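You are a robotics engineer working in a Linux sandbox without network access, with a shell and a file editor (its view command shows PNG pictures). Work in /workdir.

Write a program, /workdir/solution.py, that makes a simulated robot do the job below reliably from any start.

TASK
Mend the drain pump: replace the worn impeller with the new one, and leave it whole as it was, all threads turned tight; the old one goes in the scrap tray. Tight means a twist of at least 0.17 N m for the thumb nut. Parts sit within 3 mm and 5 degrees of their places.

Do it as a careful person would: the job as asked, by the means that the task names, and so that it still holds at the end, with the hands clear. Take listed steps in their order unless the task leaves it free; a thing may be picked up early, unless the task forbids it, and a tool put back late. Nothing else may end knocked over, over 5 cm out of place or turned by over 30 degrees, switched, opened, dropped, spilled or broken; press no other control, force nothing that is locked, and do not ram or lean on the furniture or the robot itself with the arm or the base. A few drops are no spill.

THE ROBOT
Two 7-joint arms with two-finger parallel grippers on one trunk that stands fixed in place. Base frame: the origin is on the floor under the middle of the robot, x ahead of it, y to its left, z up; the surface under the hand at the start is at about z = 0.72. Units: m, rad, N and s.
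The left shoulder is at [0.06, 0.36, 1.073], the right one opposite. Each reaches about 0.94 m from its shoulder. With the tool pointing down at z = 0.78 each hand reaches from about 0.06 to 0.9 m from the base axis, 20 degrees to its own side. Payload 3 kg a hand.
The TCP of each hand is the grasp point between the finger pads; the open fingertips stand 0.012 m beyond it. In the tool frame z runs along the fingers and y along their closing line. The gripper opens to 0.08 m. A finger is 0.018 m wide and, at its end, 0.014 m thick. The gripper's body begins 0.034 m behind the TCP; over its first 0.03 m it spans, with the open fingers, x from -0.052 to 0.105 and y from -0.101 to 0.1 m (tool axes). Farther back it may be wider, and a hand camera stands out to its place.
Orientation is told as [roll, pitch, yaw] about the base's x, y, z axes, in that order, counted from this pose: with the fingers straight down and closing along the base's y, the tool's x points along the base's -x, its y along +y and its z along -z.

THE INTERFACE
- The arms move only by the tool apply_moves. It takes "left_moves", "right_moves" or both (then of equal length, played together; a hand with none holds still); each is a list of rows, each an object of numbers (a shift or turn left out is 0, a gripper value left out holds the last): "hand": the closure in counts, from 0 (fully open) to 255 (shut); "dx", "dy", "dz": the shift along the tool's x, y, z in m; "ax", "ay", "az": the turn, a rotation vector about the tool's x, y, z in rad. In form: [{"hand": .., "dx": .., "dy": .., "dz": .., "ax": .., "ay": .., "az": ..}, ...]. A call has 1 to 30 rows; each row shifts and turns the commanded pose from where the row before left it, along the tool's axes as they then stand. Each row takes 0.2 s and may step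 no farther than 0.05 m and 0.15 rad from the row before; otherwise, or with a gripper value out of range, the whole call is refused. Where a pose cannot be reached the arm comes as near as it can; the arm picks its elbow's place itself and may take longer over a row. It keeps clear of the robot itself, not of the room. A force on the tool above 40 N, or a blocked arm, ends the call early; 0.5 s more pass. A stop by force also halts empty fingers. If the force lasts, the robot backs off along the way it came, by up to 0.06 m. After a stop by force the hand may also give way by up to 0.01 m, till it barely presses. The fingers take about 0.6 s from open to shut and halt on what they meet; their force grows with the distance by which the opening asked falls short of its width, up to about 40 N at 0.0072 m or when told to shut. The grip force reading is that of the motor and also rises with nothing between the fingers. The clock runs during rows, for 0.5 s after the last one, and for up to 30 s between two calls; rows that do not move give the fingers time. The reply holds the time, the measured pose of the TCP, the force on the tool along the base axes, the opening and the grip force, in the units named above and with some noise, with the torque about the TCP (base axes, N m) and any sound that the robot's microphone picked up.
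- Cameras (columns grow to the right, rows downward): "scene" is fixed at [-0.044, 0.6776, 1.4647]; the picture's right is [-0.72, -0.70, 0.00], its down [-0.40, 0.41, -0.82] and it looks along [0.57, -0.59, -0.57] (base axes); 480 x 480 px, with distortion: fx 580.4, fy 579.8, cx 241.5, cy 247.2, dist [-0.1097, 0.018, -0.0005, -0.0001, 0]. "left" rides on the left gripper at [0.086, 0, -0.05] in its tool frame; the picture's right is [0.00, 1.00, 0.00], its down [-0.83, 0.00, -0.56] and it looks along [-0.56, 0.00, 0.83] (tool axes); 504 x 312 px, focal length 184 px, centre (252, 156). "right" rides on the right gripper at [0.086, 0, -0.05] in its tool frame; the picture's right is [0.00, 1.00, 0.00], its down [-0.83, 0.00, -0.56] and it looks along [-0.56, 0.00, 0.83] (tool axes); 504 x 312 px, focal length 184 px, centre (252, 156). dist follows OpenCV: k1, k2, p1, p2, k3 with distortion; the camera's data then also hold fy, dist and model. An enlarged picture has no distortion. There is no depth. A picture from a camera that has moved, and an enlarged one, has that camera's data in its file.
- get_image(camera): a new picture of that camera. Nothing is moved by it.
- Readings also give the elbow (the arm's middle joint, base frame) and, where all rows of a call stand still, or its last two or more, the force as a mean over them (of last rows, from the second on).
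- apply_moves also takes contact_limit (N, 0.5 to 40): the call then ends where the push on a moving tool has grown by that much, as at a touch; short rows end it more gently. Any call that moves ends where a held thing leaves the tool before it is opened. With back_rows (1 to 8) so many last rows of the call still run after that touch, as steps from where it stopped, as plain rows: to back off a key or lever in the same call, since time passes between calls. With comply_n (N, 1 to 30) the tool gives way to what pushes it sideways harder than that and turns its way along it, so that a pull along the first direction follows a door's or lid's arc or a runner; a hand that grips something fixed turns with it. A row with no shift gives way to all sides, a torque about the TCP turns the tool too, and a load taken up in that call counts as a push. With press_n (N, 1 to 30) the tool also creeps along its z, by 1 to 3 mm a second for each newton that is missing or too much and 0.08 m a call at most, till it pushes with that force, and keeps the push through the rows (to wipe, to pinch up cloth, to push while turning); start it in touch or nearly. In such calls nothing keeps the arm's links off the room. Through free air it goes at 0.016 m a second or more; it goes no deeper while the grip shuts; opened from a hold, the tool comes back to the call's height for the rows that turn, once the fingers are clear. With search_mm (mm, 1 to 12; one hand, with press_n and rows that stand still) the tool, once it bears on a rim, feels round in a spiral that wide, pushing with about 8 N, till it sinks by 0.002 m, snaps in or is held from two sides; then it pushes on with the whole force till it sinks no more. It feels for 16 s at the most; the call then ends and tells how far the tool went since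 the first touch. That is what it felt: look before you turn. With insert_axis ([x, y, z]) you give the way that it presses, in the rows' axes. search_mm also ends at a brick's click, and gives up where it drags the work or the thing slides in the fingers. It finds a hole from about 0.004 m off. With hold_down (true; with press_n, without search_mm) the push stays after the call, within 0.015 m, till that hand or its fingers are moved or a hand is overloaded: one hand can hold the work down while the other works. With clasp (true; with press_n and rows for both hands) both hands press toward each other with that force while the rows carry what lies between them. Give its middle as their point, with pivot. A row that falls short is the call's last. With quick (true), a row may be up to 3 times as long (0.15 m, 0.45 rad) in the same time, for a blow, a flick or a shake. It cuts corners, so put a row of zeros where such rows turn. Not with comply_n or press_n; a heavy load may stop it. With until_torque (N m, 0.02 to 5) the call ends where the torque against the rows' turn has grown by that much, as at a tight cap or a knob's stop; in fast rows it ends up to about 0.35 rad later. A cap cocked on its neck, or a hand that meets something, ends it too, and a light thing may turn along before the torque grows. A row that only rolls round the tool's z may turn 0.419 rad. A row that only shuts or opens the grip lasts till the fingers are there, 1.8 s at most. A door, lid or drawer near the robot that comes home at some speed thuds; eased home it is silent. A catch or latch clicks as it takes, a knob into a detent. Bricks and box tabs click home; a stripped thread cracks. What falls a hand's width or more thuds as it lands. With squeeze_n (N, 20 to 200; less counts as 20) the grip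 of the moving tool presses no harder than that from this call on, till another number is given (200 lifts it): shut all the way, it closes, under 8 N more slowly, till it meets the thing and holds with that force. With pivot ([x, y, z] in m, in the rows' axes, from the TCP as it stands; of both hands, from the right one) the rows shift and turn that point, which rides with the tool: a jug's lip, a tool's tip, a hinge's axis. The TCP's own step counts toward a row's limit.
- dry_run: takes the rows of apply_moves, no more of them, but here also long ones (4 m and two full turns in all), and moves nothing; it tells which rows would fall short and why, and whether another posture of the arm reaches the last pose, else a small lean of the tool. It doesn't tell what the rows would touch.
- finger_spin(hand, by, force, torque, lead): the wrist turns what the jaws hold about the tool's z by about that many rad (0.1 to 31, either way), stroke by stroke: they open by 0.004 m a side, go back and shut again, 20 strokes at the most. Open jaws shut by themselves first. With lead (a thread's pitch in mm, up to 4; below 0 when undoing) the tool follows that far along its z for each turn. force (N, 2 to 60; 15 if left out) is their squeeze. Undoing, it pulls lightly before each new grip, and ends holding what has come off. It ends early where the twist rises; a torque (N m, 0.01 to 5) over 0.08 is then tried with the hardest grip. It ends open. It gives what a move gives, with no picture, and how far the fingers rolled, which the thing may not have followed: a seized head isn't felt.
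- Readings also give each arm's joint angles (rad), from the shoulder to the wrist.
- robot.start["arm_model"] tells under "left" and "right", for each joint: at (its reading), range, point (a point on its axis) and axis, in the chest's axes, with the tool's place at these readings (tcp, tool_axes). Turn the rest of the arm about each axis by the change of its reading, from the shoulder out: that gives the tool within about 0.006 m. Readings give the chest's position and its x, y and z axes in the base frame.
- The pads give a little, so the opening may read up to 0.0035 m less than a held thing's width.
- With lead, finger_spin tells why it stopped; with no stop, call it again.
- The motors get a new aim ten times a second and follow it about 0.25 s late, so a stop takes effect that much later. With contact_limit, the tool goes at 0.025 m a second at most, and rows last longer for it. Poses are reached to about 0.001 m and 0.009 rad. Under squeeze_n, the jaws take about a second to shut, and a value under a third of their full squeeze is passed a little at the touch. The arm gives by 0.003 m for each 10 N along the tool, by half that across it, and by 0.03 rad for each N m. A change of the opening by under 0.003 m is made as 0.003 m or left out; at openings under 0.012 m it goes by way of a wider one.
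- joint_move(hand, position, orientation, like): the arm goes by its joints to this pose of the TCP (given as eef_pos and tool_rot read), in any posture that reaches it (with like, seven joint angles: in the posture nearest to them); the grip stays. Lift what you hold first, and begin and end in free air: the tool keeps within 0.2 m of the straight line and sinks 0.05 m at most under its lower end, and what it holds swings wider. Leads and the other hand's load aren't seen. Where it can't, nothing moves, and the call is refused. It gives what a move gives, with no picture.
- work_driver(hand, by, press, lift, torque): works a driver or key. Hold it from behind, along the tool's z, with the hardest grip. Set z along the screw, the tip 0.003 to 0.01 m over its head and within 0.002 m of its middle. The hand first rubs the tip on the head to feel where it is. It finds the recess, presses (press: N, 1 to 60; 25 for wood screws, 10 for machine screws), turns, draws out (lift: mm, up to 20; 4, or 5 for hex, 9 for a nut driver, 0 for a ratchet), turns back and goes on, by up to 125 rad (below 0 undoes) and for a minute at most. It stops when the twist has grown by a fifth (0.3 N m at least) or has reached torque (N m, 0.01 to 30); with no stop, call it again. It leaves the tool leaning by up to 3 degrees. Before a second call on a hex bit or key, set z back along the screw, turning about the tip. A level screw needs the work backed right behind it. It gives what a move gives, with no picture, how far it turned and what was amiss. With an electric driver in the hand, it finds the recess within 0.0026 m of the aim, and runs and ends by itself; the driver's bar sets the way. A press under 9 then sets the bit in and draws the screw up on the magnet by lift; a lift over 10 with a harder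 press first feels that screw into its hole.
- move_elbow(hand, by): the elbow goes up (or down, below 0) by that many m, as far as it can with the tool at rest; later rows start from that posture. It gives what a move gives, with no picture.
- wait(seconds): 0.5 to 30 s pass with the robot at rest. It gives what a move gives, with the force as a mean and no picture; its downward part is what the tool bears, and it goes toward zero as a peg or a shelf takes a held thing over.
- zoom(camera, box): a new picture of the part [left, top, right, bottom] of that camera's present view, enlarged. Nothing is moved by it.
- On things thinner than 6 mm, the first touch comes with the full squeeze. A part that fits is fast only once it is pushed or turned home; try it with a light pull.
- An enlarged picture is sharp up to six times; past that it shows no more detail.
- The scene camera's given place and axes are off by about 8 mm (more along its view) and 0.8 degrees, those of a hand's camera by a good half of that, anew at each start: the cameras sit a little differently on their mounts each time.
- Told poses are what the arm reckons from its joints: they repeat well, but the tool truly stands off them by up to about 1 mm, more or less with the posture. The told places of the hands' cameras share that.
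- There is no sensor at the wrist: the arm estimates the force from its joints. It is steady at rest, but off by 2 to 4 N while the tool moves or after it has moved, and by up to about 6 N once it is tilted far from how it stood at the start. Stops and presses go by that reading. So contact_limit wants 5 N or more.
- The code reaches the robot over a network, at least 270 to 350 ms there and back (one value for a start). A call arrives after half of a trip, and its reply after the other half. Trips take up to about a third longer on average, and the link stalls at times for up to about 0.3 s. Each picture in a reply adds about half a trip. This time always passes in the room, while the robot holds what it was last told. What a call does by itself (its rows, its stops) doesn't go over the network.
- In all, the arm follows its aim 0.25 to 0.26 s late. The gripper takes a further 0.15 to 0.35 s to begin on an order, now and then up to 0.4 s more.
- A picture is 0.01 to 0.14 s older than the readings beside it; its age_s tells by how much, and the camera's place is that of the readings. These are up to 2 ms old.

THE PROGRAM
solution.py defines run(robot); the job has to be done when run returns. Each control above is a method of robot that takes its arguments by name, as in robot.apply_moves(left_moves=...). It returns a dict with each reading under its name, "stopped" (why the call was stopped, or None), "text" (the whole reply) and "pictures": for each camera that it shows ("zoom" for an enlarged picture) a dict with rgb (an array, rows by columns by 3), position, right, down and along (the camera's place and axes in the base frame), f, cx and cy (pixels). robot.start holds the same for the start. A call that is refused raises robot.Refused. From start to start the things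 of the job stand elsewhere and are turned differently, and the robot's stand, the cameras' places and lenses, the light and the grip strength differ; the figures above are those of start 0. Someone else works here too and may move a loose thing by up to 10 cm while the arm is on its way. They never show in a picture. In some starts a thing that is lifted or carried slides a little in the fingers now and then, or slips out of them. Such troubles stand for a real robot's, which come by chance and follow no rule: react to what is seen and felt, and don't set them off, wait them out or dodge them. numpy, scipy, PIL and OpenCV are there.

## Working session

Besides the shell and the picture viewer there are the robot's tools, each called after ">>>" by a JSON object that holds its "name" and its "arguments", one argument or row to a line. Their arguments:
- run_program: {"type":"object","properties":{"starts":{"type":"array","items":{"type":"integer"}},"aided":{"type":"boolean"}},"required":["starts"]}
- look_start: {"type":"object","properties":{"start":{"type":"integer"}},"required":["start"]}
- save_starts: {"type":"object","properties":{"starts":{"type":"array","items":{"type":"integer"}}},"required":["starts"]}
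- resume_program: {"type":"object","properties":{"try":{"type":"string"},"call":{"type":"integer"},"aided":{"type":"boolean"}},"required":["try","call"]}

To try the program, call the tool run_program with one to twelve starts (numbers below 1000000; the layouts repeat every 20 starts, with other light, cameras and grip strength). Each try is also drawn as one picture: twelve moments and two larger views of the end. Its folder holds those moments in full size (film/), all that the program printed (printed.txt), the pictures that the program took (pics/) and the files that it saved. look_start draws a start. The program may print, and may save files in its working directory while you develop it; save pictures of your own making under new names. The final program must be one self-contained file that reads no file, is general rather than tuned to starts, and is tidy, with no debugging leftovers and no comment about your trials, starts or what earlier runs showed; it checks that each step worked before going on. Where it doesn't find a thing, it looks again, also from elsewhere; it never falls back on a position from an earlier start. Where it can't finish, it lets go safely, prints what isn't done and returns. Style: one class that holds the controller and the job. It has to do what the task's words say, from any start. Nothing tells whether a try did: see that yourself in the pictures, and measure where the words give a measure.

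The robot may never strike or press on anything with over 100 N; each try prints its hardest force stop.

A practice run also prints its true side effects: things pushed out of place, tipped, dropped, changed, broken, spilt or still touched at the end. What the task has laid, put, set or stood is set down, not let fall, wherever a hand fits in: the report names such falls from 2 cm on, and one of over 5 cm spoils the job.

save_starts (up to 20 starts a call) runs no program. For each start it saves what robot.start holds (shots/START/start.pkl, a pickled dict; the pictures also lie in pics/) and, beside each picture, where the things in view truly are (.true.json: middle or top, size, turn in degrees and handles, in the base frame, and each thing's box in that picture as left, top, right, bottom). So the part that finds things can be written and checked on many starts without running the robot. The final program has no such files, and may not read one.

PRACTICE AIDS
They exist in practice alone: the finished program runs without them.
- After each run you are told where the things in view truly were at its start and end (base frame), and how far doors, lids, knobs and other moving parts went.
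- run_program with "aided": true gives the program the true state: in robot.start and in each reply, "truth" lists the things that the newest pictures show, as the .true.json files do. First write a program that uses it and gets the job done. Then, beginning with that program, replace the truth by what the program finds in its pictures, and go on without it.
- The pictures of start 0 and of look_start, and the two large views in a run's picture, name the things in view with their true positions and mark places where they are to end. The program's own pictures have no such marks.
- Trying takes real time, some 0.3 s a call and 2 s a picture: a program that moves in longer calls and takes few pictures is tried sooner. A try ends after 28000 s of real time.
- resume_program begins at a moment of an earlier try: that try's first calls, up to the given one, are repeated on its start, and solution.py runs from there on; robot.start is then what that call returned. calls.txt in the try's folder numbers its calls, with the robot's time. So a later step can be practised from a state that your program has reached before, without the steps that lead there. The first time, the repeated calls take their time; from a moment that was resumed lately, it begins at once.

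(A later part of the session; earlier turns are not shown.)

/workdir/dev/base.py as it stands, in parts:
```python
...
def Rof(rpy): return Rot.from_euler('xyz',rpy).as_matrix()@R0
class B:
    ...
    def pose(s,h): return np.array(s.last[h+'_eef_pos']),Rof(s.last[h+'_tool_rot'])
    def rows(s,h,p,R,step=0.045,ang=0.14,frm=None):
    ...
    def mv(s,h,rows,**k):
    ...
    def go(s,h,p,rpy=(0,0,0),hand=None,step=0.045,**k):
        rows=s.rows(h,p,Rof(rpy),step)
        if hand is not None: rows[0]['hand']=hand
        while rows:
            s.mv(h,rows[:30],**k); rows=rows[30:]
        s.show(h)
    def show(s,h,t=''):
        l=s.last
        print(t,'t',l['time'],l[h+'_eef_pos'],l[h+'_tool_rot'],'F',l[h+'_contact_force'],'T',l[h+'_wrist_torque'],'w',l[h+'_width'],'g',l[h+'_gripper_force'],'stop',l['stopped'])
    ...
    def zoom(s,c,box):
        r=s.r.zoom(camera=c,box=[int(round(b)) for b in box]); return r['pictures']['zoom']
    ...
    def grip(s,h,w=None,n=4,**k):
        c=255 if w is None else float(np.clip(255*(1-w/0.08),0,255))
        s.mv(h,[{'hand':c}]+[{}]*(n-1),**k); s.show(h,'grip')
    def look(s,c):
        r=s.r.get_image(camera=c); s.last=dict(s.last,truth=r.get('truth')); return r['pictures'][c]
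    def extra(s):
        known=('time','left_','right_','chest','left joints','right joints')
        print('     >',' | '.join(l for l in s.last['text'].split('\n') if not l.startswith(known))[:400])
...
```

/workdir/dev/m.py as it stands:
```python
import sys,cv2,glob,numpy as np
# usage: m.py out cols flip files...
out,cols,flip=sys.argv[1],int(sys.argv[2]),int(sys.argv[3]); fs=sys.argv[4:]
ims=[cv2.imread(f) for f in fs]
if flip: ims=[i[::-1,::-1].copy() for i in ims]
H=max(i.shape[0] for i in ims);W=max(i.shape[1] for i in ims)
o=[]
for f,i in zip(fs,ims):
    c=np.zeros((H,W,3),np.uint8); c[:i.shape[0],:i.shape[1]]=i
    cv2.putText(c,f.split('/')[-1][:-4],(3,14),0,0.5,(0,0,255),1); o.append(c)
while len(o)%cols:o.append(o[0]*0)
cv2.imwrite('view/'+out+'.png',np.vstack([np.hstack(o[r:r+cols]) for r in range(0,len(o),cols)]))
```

```bash
cd /workdir; cat runs/018_start13/printed.txt | cut -c1-200
```

```text
 t 1121.0 [0.3596, 0.0822, 0.8135] [0.007, -0.002, -0.394] F [1.3, 0.6, 0.5] T [-0.12, 0.12, 0.05] w 0.0338 g 0.1 stop None
grip t 1122.9 [0.3597, 0.0822, 0.8135] [0.007, -0.002, -0.396] F [1.5, 0.3, 0.8] T [-0.16, 0.07, 0.08] w 0.0236 g 43.7 stop None
-0.494 -0.03 [1.5, -0.6, 0.5] 0.8135 (-160.0, 0.801)      > 
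-0.595 -0.18 [0.4, -1.2, 1.4] 0.8135 (-166.0, 0.801)      > 
-0.693 0.17 [0.8, 1.7, 1.6] 0.8135 (-172.0, 0.801)      > 
-0.797 0.05 [0.6, 0.7, 1.8] 0.8135 (-178.0, 0.801)      > 
-0.894 0.09 [-0.7, 1.2, 1.6] 0.8134 (177.0, 0.801)      > 
-0.993 0.3 [0.0, -0.1, 2.4] 0.8134 (171.0, 0.801)      > 
-1.096 0.16 [-0.6, -0.3, 1.1] 0.8134 (165.0, 0.801)      > 
-1.19 0.1 [0.3, -0.3, 2.0] 0.8134 (160.0, 0.801)      > 
-1.292 0.07 [-0.3, -0.8, 0.1] 0.8134 (154.0, 0.801)      > 
-1.391 0.29 [0.2, 0.3, 0.5] 0.8134 (149.0, 0.801)      > 
-1.491 0.15 [1.4, 0.4, 1.3] 0.8134 (143.0, 0.8)      > 
-1.592 0.09 [1.0, -0.4, -0.3] 0.8134 (139.0, 0.8)      > 
-1.695 0.15 [0.8, 0.2, -0.1] 0.8134 (138.0, 0.8)      > 
grip t 1148.0 [0.3597, 0.0823, 0.8134] [0.003, 0.002, -1.696] F [1.2, 0.2, 0.0] T [-0.05, 0.21, 0.04] w 0.0331 g 0.1 stop None
 t 1150.8 [0.36, 0.0826, 0.8132] [0.004, 0.002, -0.398] F [0.3, 0.5, 1.3] T [-0.2, 0.09, 0.21] w 0.0331 g 0.0 stop None
grip t 1152.6 [0.3598, 0.0823, 0.8132] [0.003, 0.002, -0.402] F [0.1, -0.4, 1.2] T [-0.28, 0.11, 0.24] w 0.0236 g 44.7 stop None
-0.488 0.1 [0.5, 0.1, 1.8] 0.8132 (137.0, 0.8)      > 
-0.592 0.29 [0.5, 1.0, 1.1] 0.8132 (136.0, 0.8)      > 
-0.69 0.12 [0.9, -0.1, 2.2] 0.8131 (135.0, 0.8)      > 
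-0.795 0.24 [-1.0, 1.5, 1.4] 0.8131 (134.0, 0.8)      > 
-0.892 0.27 [0.0, 0.3, 0.8] 0.8131 (134.0, 0.8)      > 
-0.998 0.03 [2.9, -2.1, 0.6] 0.8131 (134.0, 0.8)      > 
-1.095 0.34 [0.9, 1.8, 1.5] 0.8131 (133.0, 0.8)      > 
-1.192 0.28 [0.2, 1.3, 0.5] 0.8131 (132.0, 0.8)      > 
-1.291 0.13 [0.5, 0.1, 0.3] 0.8131 (131.0, 0.8)      > 
-1.393 0.22 [1.7, 0.3, 1.0] 0.813 (131.0, 0.8)      > 
-1.492 0.1 [1.1, -0.5, 1.1] 0.813 (131.0, 0.8)      > 
-1.597 0.04 [1.3, 0.1, 1.8] 0.813 (131.0, 0.8)      > 
-1.695 0.35 [0.0, -1.4, 0.6] 0.813 (130.0, 0.8)      > 
grip t 1177.8 [0.3597, 0.0823, 0.8131] [0.002, 0.0, -1.696] F [0.6, -1.3, 0.5] T [0.19, 0.08, 0.15] w 0.0334 g 0.1 stop None
 t 1180.5 [0.3599, 0.0824, 0.8139] [0.004, -0.002, -0.391] F [0.7, 0.5, 0.7] T [-0.13, 0.13, 0.13] w 0.0334 g 0.0 stop None
grip t 1182.5 [0.3597, 0.0824, 0.8136] [0.003, -0.002, -0.395] F [0.9, 0.9, 0.3] T [-0.25, 0.2, 0.2] w 0.0239 g 44.0 stop None
-0.498 0.15 [0.5, 0.4, 0.7] 0.8136 (130.0, 0.8)      > 
-0.593 0.1 [-0.5, -0.1, 1.3] 0.8136 (130.0, 0.8)      > 
-0.688 0.24 [-0.6, 1.1, 0.9] 0.8136 (129.0, 0.8)      > 
-0.789 0.45 [1.4, -0.8, 0.6] 0.8135 (128.0, 0.8)      > 
-0.893 0.2 [-0.1, -0.7, -1.2] 0.8135 (128.0, 0.8)      > 
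-0.997 0.23 [0.0, 0.5, 0.9] 0.8135 (128.0, 0.8)      > 
-1.098 -0.04 [-0.3, 0.1, -0.3] 0.8135 (128.0, 0.8)      > 
-1.19 0.37 [0.3, 1.0, -0.1] 0.8135 (127.0, 0.8)      > 
-1.29 0.42 [2.1, 0.3, -0.6] 0.8135 (126.0, 0.8)      > 
-1.389 0.17 [0.0, 0.0, 1.2] 0.8135 (126.0, 0.8)      > 
-1.494 0.01 [-0.4, -0.4, 0.7] 0.8135 (126.0, 0.8)      > 
-1.597 0.18 [-0.2, 0.1, 0.3] 0.8135 (126.0, 0.8)      > 
-1.696 0.43 [1.1, 0.7, 0.4] 0.8135 (126.0, 0.8)      > 
grip t 1207.8 [0.3596, 0.0821, 0.8135] [0.002, 0.002, -1.696] F [1.2, 1.2, 0.3] T [-0.23, 0.1, 0.33] w 0.0334 g 0.1 stop None
```

```bash
cd /workdir; cat > dev/e1.py <<'EOF'
h='left'
C=np.array([0.39,0.03,0])
N=C+[-0.03,0.052,0]
def nut(b,N):
    b.look(h); t=b.last['truth']
    if isinstance(t,dict): t=t['things']
    for o in t:
        if o['name']=='thumb nut' and np.hypot(*(np.array(o['centre'][:2])-N[:2]))<0.02:
            return o['yaw'],o['centre'][2]
def run(robot):
    if 'left_eef_pos' not in robot.start: robot.start=robot.wait(seconds=0.5)
    b=B(robot)
    T=[]
    b.go(h,[N[0],N[1],0.8128],(0,0,-0.4))
    for i in range(13):
        b.mv(h,[{'az':0.1},{},{}]); T.append(b.last[h+'_wrist_torque'][2])
    print('open',T,np.mean(T))
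    for k in range(5):
        b.go(h,[N[0],N[1],0.8128],(0,0,-0.6))
        t0=b.last['time']
        b.last=robot.finger_spin(hand=h,by=0.9,torque=0.2,force=30,lead=1.0); b.cmd[h]=b.pose(h)
        b.show(h,'spin'); b.extra(); print(b.last['time']-t0,nut(b,N))
        b.zoom(h,[200,60,304,160])
EOF
cat dev/base.py dev/e1.py > solution.py
```

```text
(no output)
```

>>> {"name": "resume_program", "arguments": {
  "try": "017_start13",
  "call": 590,
  "aided": true
}}

```text
start 13: the program ran to its end; ended at 1218 s after 34 calls; force stops 0; side effects: none; picture: runs/019_start13/film.png
truly, at the start (base frame, m): new impeller middle [0.469, 0.196, 0.735], turned 75.0 degrees; yellow strainer middle [0.39, 0.03, 0.809], turned -90.0 degrees; grey pump cover middle [0.405, 0.03, 0.822], turned -90.0 degrees; thumb nut middle [0.45, 0.03, 0.801], turned -90.0 degrees; thumb nut middle [0.36, 0.082, 0.801], turned -90.0 degrees; thumb nut middle [0.36, -0.022, 0.801], turned -90.0 degrees; scrap tray top [0.383, -0.233, 0.724], turned -73.0 degrees; pump leaflet middle [0.678, -0.055, 0.853], turned -90.0 degrees; scrap tray middle [0.383, -0.233, 0.735], turned -73.0 degrees
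truly, at the end (base frame, m): grey pump cover middle [0.404, 0.031, 0.822], turned -90.0 degrees; thumb nut middle [0.285, 0.235, 0.729], turned 55.0 degrees; thumb nut middle [0.36, 0.082, 0.801], turned 168.0 degrees; thumb nut middle [0.28, -0.109, 0.729], turned -124.0 degrees; worn impeller middle [0.382, -0.234, 0.739], turned -90.0 degrees; scrap tray top [0.383, -0.233, 0.724], turned -73.0 degrees; scrap tray middle [0.383, -0.233, 0.735], turned -73.0 degrees; pump leaflet middle [0.678, -0.055, 0.853], turned -90.0 degrees
 t 1120.9 [0.3595, 0.0824, 0.8135] [0.004, 0.0, -0.399] F [1.5, 0.3, 0.5] T [-0.09, 0.13, -0.11] w 0.0338 g 0.1 stop None
open [0.09, 0.16, 0.02, 0.26, 0.22, 0.22, 0.15, 0.22, 0.22, -0.08, 0.17, 0.15, 0.13] 0.14846153846153845
 t 1141.3 [0.3598, 0.0822, 0.813] [0.004, -0.002, -0.595] F [0.7, 0.1, 1.4] T [0.08, 0.36, 0.12] w 0.0338 g 0.0 stop None
spin t 1157.2 [0.3602, 0.0818, 0.8129] [0.0, -0.004, -0.913] F [0.2, 0.4, 0.8] T [-0.04, -0.01, -0.01] w 0.0376 g 0.0 stop the twist at the wrist rose to the torque asked for
     > fingers rolled: 0.716 | strokes: 2 | stopped: the twist at the wrist rose to the torque asked for
15.900000000000091 (173.0, 0.801)
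 t 1159.5 [0.3603, 0.0818, 0.8129] [0.0, -0.004, -0.599] F [0.3, 0.7, 1.5] T [-0.17, 0.05, 0.0] w 0.0376 g 0.0 stop None
spin t 1173.3 [0.3601, 0.082, 0.8128] [0.0, 0.002, -0.964] F [1.1, -0.9, 0.2] T [-0.07, 0.18, 0.06] w 0.0376 g 0.1 stop the twist at the wrist rose to the torque asked for
     > fingers rolled: 0.332 | strokes: 2 | stopped: the twist at the wrist rose to the torque asked for
13.799999999999955 (170.0, 0.801)
 t 1175.6 [0.3602, 0.0821, 0.8127] [0.0, 0.0, -0.597] F [-0.1, -1.1, 0.4] T [0.18, -0.08, 0.07] w 0.0376 g 0.0 stop None
spin t 1188.1 [0.3602, 0.082, 0.8127] [-0.002, 0.002, -0.63] F [0.6, 0.1, -0.3] T [-0.05, 0.06, 0.1] w 0.038 g 0.1 stop the twist at the wrist rose to the torque asked for
     > fingers rolled: 0.017 | strokes: 2 | stopped: the twist at the wrist rose to the torque asked for
12.5 (169.0, 0.801)
 t 1189.9 [0.3601, 0.082, 0.8127] [-0.002, 0.002, -0.597] F [1.1, 0.2, 0.1] T [-0.13, 0.28, 0.03] w 0.038 g 0.1 stop None
spin t 1202.6 [0.3601, 0.0821, 0.8126] [0.0, 0.002, -0.655] F [0.6, -0.3, 0.2] T [-0.26, 0.2, 0.09] w 0.038 g 0.1 stop the twist at the wrist rose to the torque asked for
     > fingers rolled: 0.017 | strokes: 2 | stopped: the twist at the wrist rose to the torque asked for
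12.699999999999818 (169.0, 0.801)
 t 1204.4 [0.3601, 0.0821, 0.8126] [0.0, 0.002, -0.597] F [0.5, -0.2, 1.1] T [-0.1, 0.22, 0.1] w 0.038 g 0.0 stop None
spin t 1217.0 [0.3602, 0.0821, 0.8126] [0.0, 0.001, -0.64] F [0.0, 0.0, 0.0] T [-0.13, -0.09, 0.12] w 0.038 g 0.0 stop the twist at the wrist rose to the torque asked for
     > fingers rolled: 0.017 | strokes: 2 | stopped: the twist at the wrist rose to the torque asked for
12.599999999999909 (168.0, 0.801)
```

```bash
cd /workdir; cat runs/019_start13/printed.txt | cut -c1-420
```

```text
 t 1120.9 [0.3595, 0.0824, 0.8135] [0.004, 0.0, -0.399] F [1.5, 0.3, 0.5] T [-0.09, 0.13, -0.11] w 0.0338 g 0.1 stop None
open [0.09, 0.16, 0.02, 0.26, 0.22, 0.22, 0.15, 0.22, 0.22, -0.08, 0.17, 0.15, 0.13] 0.14846153846153845
 t 1141.3 [0.3598, 0.0822, 0.813] [0.004, -0.002, -0.595] F [0.7, 0.1, 1.4] T [0.08, 0.36, 0.12] w 0.0338 g 0.0 stop None
spin t 1157.2 [0.3602, 0.0818, 0.8129] [0.0, -0.004, -0.913] F [0.2, 0.4, 0.8] T [-0.04, -0.01, -0.01] w 0.0376 g 0.0 stop the twist at the wrist rose to the torque asked for
     > fingers rolled: 0.716 | strokes: 2 | stopped: the twist at the wrist rose to the torque asked for
15.900000000000091 (173.0, 0.801)
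 t 1159.5 [0.3603, 0.0818, 0.8129] [0.0, -0.004, -0.599] F [0.3, 0.7, 1.5] T [-0.17, 0.05, 0.0] w 0.0376 g 0.0 stop None
spin t 1173.3 [0.3601, 0.082, 0.8128] [0.0, 0.002, -0.964] F [1.1, -0.9, 0.2] T [-0.07, 0.18, 0.06] w 0.0376 g 0.1 stop the twist at the wrist rose to the torque asked for
     > fingers rolled: 0.332 | strokes: 2 | stopped: the twist at the wrist rose to the torque asked for
13.799999999999955 (170.0, 0.801)
 t 1175.6 [0.3602, 0.0821, 0.8127] [0.0, 0.0, -0.597] F [-0.1, -1.1, 0.4] T [0.18, -0.08, 0.07] w 0.0376 g 0.0 stop None
spin t 1188.1 [0.3602, 0.082, 0.8127] [-0.002, 0.002, -0.63] F [0.6, 0.1, -0.3] T [-0.05, 0.06, 0.1] w 0.038 g 0.1 stop the twist at the wrist rose to the torque asked for
     > fingers rolled: 0.017 | strokes: 2 | stopped: the twist at the wrist rose to the torque asked for
12.5 (169.0, 0.801)
 t 1189.9 [0.3601, 0.082, 0.8127] [-0.002, 0.002, -0.597] F [1.1, 0.2, 0.1] T [-0.13, 0.28, 0.03] w 0.038 g 0.1 stop None
spin t 1202.6 [0.3601, 0.0821, 0.8126] [0.0, 0.002, -0.655] F [0.6, -0.3, 0.2] T [-0.26, 0.2, 0.09] w 0.038 g 0.1 stop the twist at the wrist rose to the torque asked for
     > fingers rolled: 0.017 | strokes: 2 | stopped: the twist at the wrist rose to the torque asked for
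12.699999999999818 (169.0, 0.801)
 t 1204.4 [0.3601, 0.0821, 0.8126] [0.0, 0.002, -0.597] F [0.5, -0.2, 1.1] T [-0.1, 0.22, 0.1] w 0.038 g 0.0 stop None
spin t 1217.0 [0.3602, 0.0821, 0.8126] [0.0, 0.001, -0.64] F [0.0, 0.0, 0.0] T [-0.13, -0.09, 0.12] w 0.038 g 0.0 stop the twist at the wrist rose to the torque asked for
     > fingers rolled: 0.017 | strokes: 2 | stopped: the twist at the wrist rose to the torque asked for
12.599999999999909 (168.0, 0.801)
```

```bash
cd /workdir; cat > dev/e1.py <<'EOF'
h='left'
C=np.array([0.39,0.03,0])
N=C+[-0.03,0.052,0]
def nut(b,N):
    b.look(h); t=b.last['truth']
    if isinstance(t,dict): t=t['things']
    for o in t:
        if o['name']=='thumb nut' and np.hypot(*(np.array(o['centre'][:2])-N[:2]))<0.02:
            return o['yaw'],o['centre'][2]
def run(robot):
    if 'left_eef_pos' not in robot.start: robot.start=robot.wait(seconds=0.5)
    b=B(robot)
    b.grip(h,0.035,n=2)
    for tq in (0.09,0.09,0.13,0.13,0.17,0.17,0.21,0.21,0.25,0.25,0.3,0.3,0.35,0.35,0.45,0.45,0.6):
        b.mv(h,b.rows(h,[N[0],N[1],0.8128],Rof((0,0,-0.6))))
        t0=b.last['time']
        b.last=robot.finger_spin(hand=h,by=0.9,torque=tq,force=60,lead=1.0); b.cmd[h]=b.pose(h)
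        print(tq,round(b.last['time']-t0,1),b.last[h+'_tool_rot'][2],end=' '); tx=b.last['text']; print(nut(b,N),end=' '); b.last['text']=tx; b.extra()
EOF
cat dev/base.py dev/e1.py > solution.py
```

```text
(no output)
```

>>> {"name": "resume_program", "arguments": {
  "try": "016_start13",
  "call": 479,
  "aided": true
}}

```text
start 13: the program ran to its end; ended at 1235 s after 52 calls; force stops 0; side effects: none; picture: runs/020_start13/film.png
truly, at the start (base frame, m): new impeller middle [0.469, 0.196, 0.735], turned 75.0 degrees; yellow strainer middle [0.39, 0.03, 0.809], turned -90.0 degrees; grey pump cover middle [0.405, 0.03, 0.822], turned -90.0 degrees; thumb nut middle [0.45, 0.03, 0.801], turned -90.0 degrees; thumb nut middle [0.36, 0.082, 0.801], turned -90.0 degrees; thumb nut middle [0.36, -0.022, 0.801], turned -90.0 degrees; scrap tray top [0.383, -0.233, 0.724], turned -73.0 degrees; pump leaflet middle [0.678, -0.055, 0.853], turned -90.0 degrees; scrap tray middle [0.383, -0.233, 0.735], turned -73.0 degrees
truly, at the end (base frame, m): grey pump cover middle [0.404, 0.031, 0.822], turned -90.0 degrees; thumb nut middle [0.285, 0.235, 0.729], turned 55.0 degrees; thumb nut middle [0.36, 0.082, 0.8], turned 136.0 degrees; thumb nut middle [0.28, -0.109, 0.729], turned -124.0 degrees; worn impeller middle [0.382, -0.234, 0.739], turned -90.0 degrees; scrap tray top [0.383, -0.233, 0.724], turned -73.0 degrees; scrap tray middle [0.383, -0.233, 0.735], turned -73.0 degrees; pump leaflet middle [0.678, -0.055, 0.853], turned -90.0 degrees
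grip t 984.6 [0.3603, 0.0815, 0.8127] [-0.002, -0.005, -1.479] F [1.2, 0.3, 1.5] T [-0.07, 0.18, 0.02] w 0.035 g 0.1 stop None
0.09 15.5 -0.796 (-177.0, 0.801)      > fingers rolled: 0.576 | strokes: 2 | stopped: the twist at the wrist rose to the torque asked for
0.09 12.9 -0.681 (-176.0, 0.801)      > fingers rolled: 0.017 | strokes: 2 | stopped: the twist at the wrist rose to the torque asked for
0.13 13.1 -0.712 (-178.0, 0.801)      > fingers rolled: 0.035 | strokes: 2 | stopped: the twist at the wrist rose to the torque asked for
0.13 13.0 -0.683 (-176.0, 0.801)      > fingers rolled: 0.017 | strokes: 2 | stopped: the twist at the wrist rose to the torque asked for
0.17 13.2 -0.794 (178.0, 0.801)      > fingers rolled: 0.035 | strokes: 2 | stopped: the twist at the wrist rose to the torque asked for
0.17 13.0 -0.67 (178.0, 0.801)      > fingers rolled: 0.035 | strokes: 2 | stopped: the twist at the wrist rose to the torque asked for
0.21 14.3 -0.93 (171.0, 0.801)      > fingers rolled: 0.262 | strokes: 2 | stopped: the twist at the wrist rose to the torque asked for
0.21 12.9 -0.66 (160.0, 0.801)      > fingers rolled: 0.035 | strokes: 2 | stopped: the twist at the wrist rose to the torque asked for
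0.25 12.9 -0.646 (158.0, 0.801)      > fingers rolled: 0.017 | strokes: 2 | stopped: the twist at the wrist rose to the torque asked for
0.25 13.5 -0.662 (157.0, 0.801)      > fingers rolled: 0.017 | strokes: 2 | stopped: the twist at the wrist rose to the torque asked for
0.3 13.0 -0.698 (155.0, 0.801)      > fingers rolled: 0.035 | strokes: 2 | stopped: the twist at the wrist rose to the torque asked for
0.3 13.1 -0.726 (154.0, 0.801)      > fingers rolled: 0.035 | strokes: 2 | stopped: the twist at the wrist rose to the torque asked for
0.35 13.2 -0.791 (151.0, 0.801)      > fingers rolled: 0.035 | strokes: 2 | stopped: the twist at the wrist rose to the torque asked for
0.35 13.3 -0.836 (148.0, 0.8)      > fingers rolled: 0.175 | strokes: 2 | stopped: the twist at the wrist rose to the torque asked for
0.45 14.2 -0.946 (143.0, 0.8)      > fingers rolled: 0.244 | strokes: 2 | stopped: the twist at the wrist rose to the torque asked for
0.45 14.3 -1.044 (139.0, 0.8)      > fingers rolled: 0.314 | strokes: 2 | stopped: the twist at the wrist rose to the torque asked for
0.6 7.8 -1.498 (136.0, 0.8)      > fingers rolled: 0.908 | strokes: 1
```

```bash
cd /workdir; cat > dev/lay.py <<'EOF'
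import json,glob,pickle,numpy as np,cv2
T=[]
for s in range(20):
    th={}
    for f in glob.glob(f'shots/{s}/pics/*.true.json'):
        for o in json.load(open(f))['things']:
            if o['name']=='thumb nut': continue
            th[o['name']]=o
    st=pickle.load(open(f'shots/{s}/start.pkl','rb'))
    im=np.full((300,240,3),255,np.uint8)
    P=lambda p:(int((p[0]-0.1)*300),int((0.55-p[1])*300))
    def box(o,c):
        y=np.radians(o['yaw']); a,b=o['size'][0]/2,o['size'][1]/2
        R=np.array([[np.cos(y),-np.sin(y)],[np.sin(y),np.cos(y)]])
        cv2.polylines(im,[np.array([P(o['centre'][:2]+R@[i*a,j*b]) for i,j in((1,1),(1,-1),(-1,-1),(-1,1))])],1,c)
    C=np.array(th['grey pump cover']['centre'][:2])-[0.015,0]
    cv2.circle(im,P(C),22,(0,0,0))
    for n,c in(('scrap tray',(255,0,0)),('pump leaflet',(0,0,255)),('new impeller',(0,150,0))):
        if n in th: box(th[n],c)
    for h in('left','right'): cv2.drawMarker(im,P(st[h+'_eef_pos']),(200,0,200),0,8)
    for y in(.36,-.36):
        for r in(.32,.78): cv2.circle(im,P((.06,y)),int(r*300),(200,200,200))
    cv2.putText(im,str(s),(5,15),0,.5,(0,0,0)); cv2.rectangle(im,(0,0),(239,299),(0,0,0))
    T.append(im)
    print(s,C.round(3),th.get('new impeller',{}).get('centre'),th.get('scrap tray',{}).get('centre'),th['pump leaflet']['centre'],th['pump leaflet']['yaw'],st['left_eef_pos'][2],st['right_eef_pos'][2])
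cv2.imwrite('view/lay.png',np.vstack([np.hstack(T[i:i+5]) for i in range(0,20,5)]))
EOF
python3 dev/lay.py; ls runs/004_start13/pics runs/01[0-5]_start13/pics | grep -v json | tr '\n' ' ' | cut -c1-3000
```

```text
0 [0.39 0.13] [0.424, -0.059, 0.735] [0.289, -0.008, 0.735] [0.597, 0.064, 0.853] -88.0 1.1077 1.103
1 [0.39 0.08] [0.419, -0.045, 0.735] [0.551, -0.145, 0.735] [0.646, 0.212, 0.853] -78.0 1.1085 1.1242
2 [0.39 0.23] [0.501, 0.249, 0.735] [0.395, 0.031, 0.735] [0.74, 0.216, 0.853] -98.0 1.0808 1.0619
runs/004_start13/pics: 000_left.png 000_right.png 000_scene.png 005_right.png 006_zoom.png 008_right.png 009_zoom.png 013_right.png 014_zoom.png 018_right.png 019_zoom.png 020_scene.png 021_zoom.png  runs/010_start13/pics: 167_left.png 168_zoom.png 171_left.png 172_zoom.png 175_left.png 182_left.png 185_left.png 186_zoom.png  runs/011_start13/pics: 191_left.png 192_zoom.png 199_left.png 200_zoom.png 204_left.png 205_zoom.png 210_left.png 211_zoom.png 217_left.png 218_zoom.png 223_left.png 224_zoom.png 236_left.png 237_zoom.png 244_left.png 245_zoom.png 249_left.png 250_zoom.png 252_left.png 253_zoom.png  runs/012_start13/pics: 266_left.png 267_zoom.png 274_left.png 278_left.png 279_zoom.png 283_left.png 284_zoom.png 288_left.png 289_zoom.png 294_left.png 295_zoom.png 299_left.png 300_zoom.png  runs/013_start13/pics: 312_left.png 313_zoom.png 322_left.png 323_zoom.png 328_left.png 329_zoom.png 345_left.png 346_zoom.png 359_left.png 370_left.png 378_left.png 380_left.png 381_zoom.png 386_left.png  runs/014_start13/pics: 313_left.png  runs/015_start13/pics: 314_left.png 347_left.png 351_left.png 352_zoom.png 385_left.png 386_zoom.png 411_left.png 436_left.png 462_left.png Traceback (most recent call last):
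  File "/workdir/dev/lay.py", line 19, in <module>
    if n in th: box(th[n],c)
                ~~~^^^^^^^^^
  File "/workdir/dev/lay.py", line 15, in box
    cv2.polylines(im,[np.array([P(o['centre'][:2]+R@[i*a,j*b]) for i,j in((1,1),(1,-1),(-1,-1),(-1,1))])],1,c)
                                  ~^^^^^^^^^^
KeyError: 'centre'
```

View /workdir/view/lay.png

```text
The path /workdir/view/lay.png does not exist. Please provide a valid path.
```

```bash
cd /workdir; sed -i "s/if o\['name'\]=='thumb nut': continue/if o['name']=='thumb nut' or 'centre' not in o: continue/" dev/lay.py; python3 dev/lay.py
```

```text
0 [0.39 0.13] [0.424, -0.059, 0.735] [0.289, -0.008, 0.735] [0.597, 0.064, 0.853] -88.0 1.1077 1.103
1 [0.39 0.08] [0.419, -0.045, 0.735] [0.551, -0.145, 0.735] [0.646, 0.212, 0.853] -78.0 1.1085 1.1242
2 [0.39 0.23] [0.501, 0.249, 0.735] [0.395, 0.031, 0.735] [0.74, 0.216, 0.853] -98.0 1.0808 1.0619
3 [0.44 0.13] [0.422, -0.173, 0.735] None [0.73, -0.004, 0.853] -100.0 1.0845 1.1218
4 [0.44 0.08] [0.557, 0.119, 0.735] [0.377, -0.092, 0.735] [0.742, 0.07, 0.853] -96.0 1.1151 1.0845Traceback (most recent call last):
  File "/workdir/dev/lay.py", line 25, in <module>
    print(s,C.round(3),th.get('new impeller',{}).get('centre'),th.get('scrap tray',{}).get('centre'),th['pump leaflet']['centre'],th['pump leaflet']['yaw'],st['left_eef_pos'][2],st['right_eef_pos'][2])
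                                                                                                     ~~^^^^^^^^^^^^^^^^
KeyError: 'pump leaflet'
```

View /workdir/view/lay.png

```text
The path /workdir/view/lay.png does not exist. Please provide a valid path.
```

```bash
cd /workdir; sed -i "s/th\['pump leaflet'\]\['centre'\],th\['pump leaflet'\]\['yaw'\]/th.get('pump leaflet',{}).get('centre'),th.get('pump leaflet',{}).get('yaw')/" dev/lay.py; python3 dev/lay.py
```

```text
0 [0.39 0.13] [0.424, -0.059, 0.735] [0.289, -0.008, 0.735] [0.597, 0.064, 0.853] -88.0 1.1077 1.103
1 [0.39 0.08] [0.419, -0.045, 0.735] [0.551, -0.145, 0.735] [0.646, 0.212, 0.853] -78.0 1.1085 1.1242
2 [0.39 0.23] [0.501, 0.249, 0.735] [0.395, 0.031, 0.735] [0.74, 0.216, 0.853] -98.0 1.0808 1.0619
3 [0.44 0.13] [0.422, -0.173, 0.735] None [0.73, -0.004, 0.853] -100.0 1.0845 1.1218
4 [0.44 0.08] [0.557, 0.119, 0.735] [0.377, -0.092, 0.735] [0.742, 0.07, 0.853] -96.0 1.1151 1.0845
5 [0.39 0.13] [0.466, 0.063, 0.735] [0.448, -0.083, 0.735] None None 1.137 1.0747
6 [0.44 0.18] [0.346, 0.157, 0.735] [0.478, -0.057, 0.735] [0.736, 0.293, 0.853] -108.0 1.0703 1.075
7 [0.59 0.13] [0.459, 0.132, 0.735] [0.603, -0.206, 0.735] [0.803, 0.238, 0.853] -83.0 1.1085 1.0786
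8 [0.39 0.18] [0.325, -0.006, 0.735] [0.422, -0.13, 0.735] [0.655, 0.194, 0.853] -91.0 1.0434 1.0366
9 [0.44 0.03] [0.352, -0.087, 0.735] [0.525, -0.17, 0.735] [0.785, 0.142, 0.853] -101.0 1.1344 1.0702
10 [0.39 0.13] [0.301, 0.065, 0.735] [0.394, -0.13, 0.735] [0.69, 0.224, 0.853] -84.0 1.0832 1.1076
11 [0.44 0.23] [0.499, 0.382, 0.735] [0.351, 0.057, 0.735] [0.659, 0.339, 0.853] -90.0 1.066 1.0947
12 [0.54 0.08] [0.58, 0.208, 0.735] [0.667, -0.25, 0.735] None None 1.1339 1.0534
13 [0.39 0.03] [0.469, 0.196, 0.735] [0.383, -0.233, 0.735] [0.678, -0.055, 0.853] -90.0 1.0901 1.0493
14 [0.44 0.08] [0.409, -0.035, 0.735] [0.458, -0.217, 0.735] [0.71, 0.198, 0.853] -82.0 1.0585 1.0368
15 [ 0.54 -0.02] [0.67, 0.057, 0.735] [0.69, -0.1, 0.735] None None 1.066 1.0977
16 [0.44 0.08] [0.376, -0.019, 0.735] [0.56, -0.105, 0.735] [0.791, 0.198, 0.853] -99.0 1.086 1.0923
17 [0.44 0.13] [0.539, 0.048, 0.735] [0.562, -0.102, 0.735] [0.793, 0.152, 0.853] -96.0 1.0323 1.1396
18 [0.39 0.13] [0.467, -0.036, 0.735] [0.367, -0.185, 0.735] [0.659, 0.155, 0.853] -103.0 1.0323 1.0927
19 [0.49 0.18] [0.487, 0.067, 0.735] [0.401, -0.153, 0.735] [0.753, 0.292, 0.853] -97.0 1.1041 1.0817
```

View /workdir/view/lay.png

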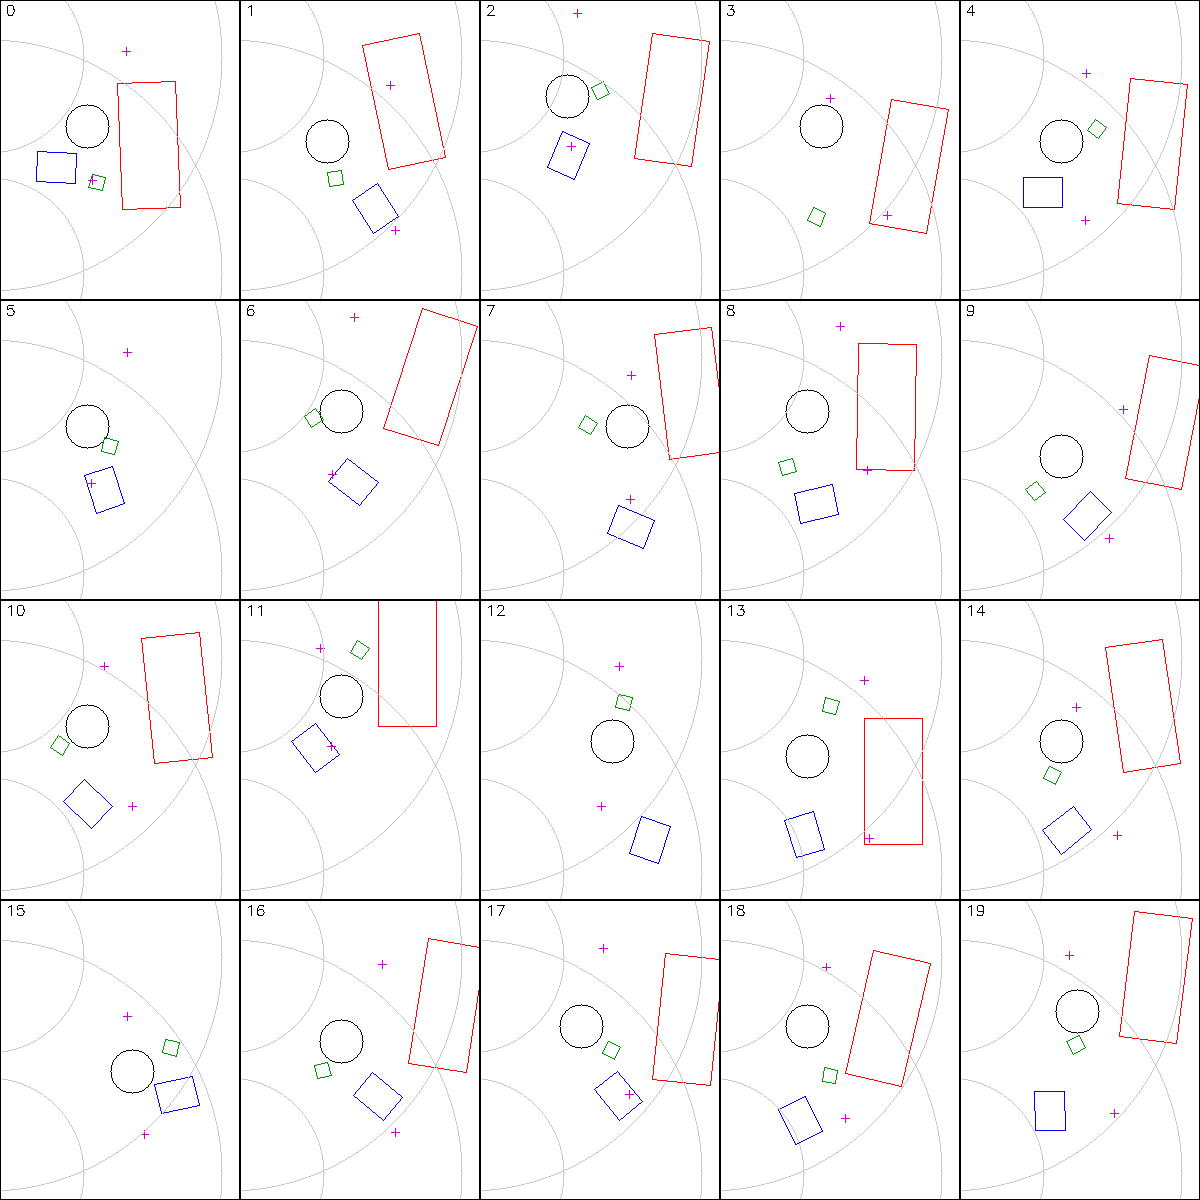

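```bash
cd /workdir; r=runs; python3 dev/m.py a 3 1 $r/004_start13/pics/005_right.png $r/004_start13/pics/006_zoom.png $r/004_start13/pics/009_zoom.png $r/004_start13/pics/014_zoom.png $r/004_start13/pics/019_zoom.png $r/010_start13/pics/167_left.png $r/010_start13/pics/168_zoom.png $r/010_start13/pics/172_zoom.png $r/010_start13/pics/186_zoom.png $r/011_start13/pics/192_zoom.png $r/011_start13/pics/200_zoom.png $r/011_start13/pics/205_zoom.png; python3 dev/m.py b 3 1 $r/011_start13/pics/{211,218,224,237,245,250,253}_zoom.png $r/012_start13/pics/{267,279,284,289,295}_zoom.png
```

```text
(no output)
```

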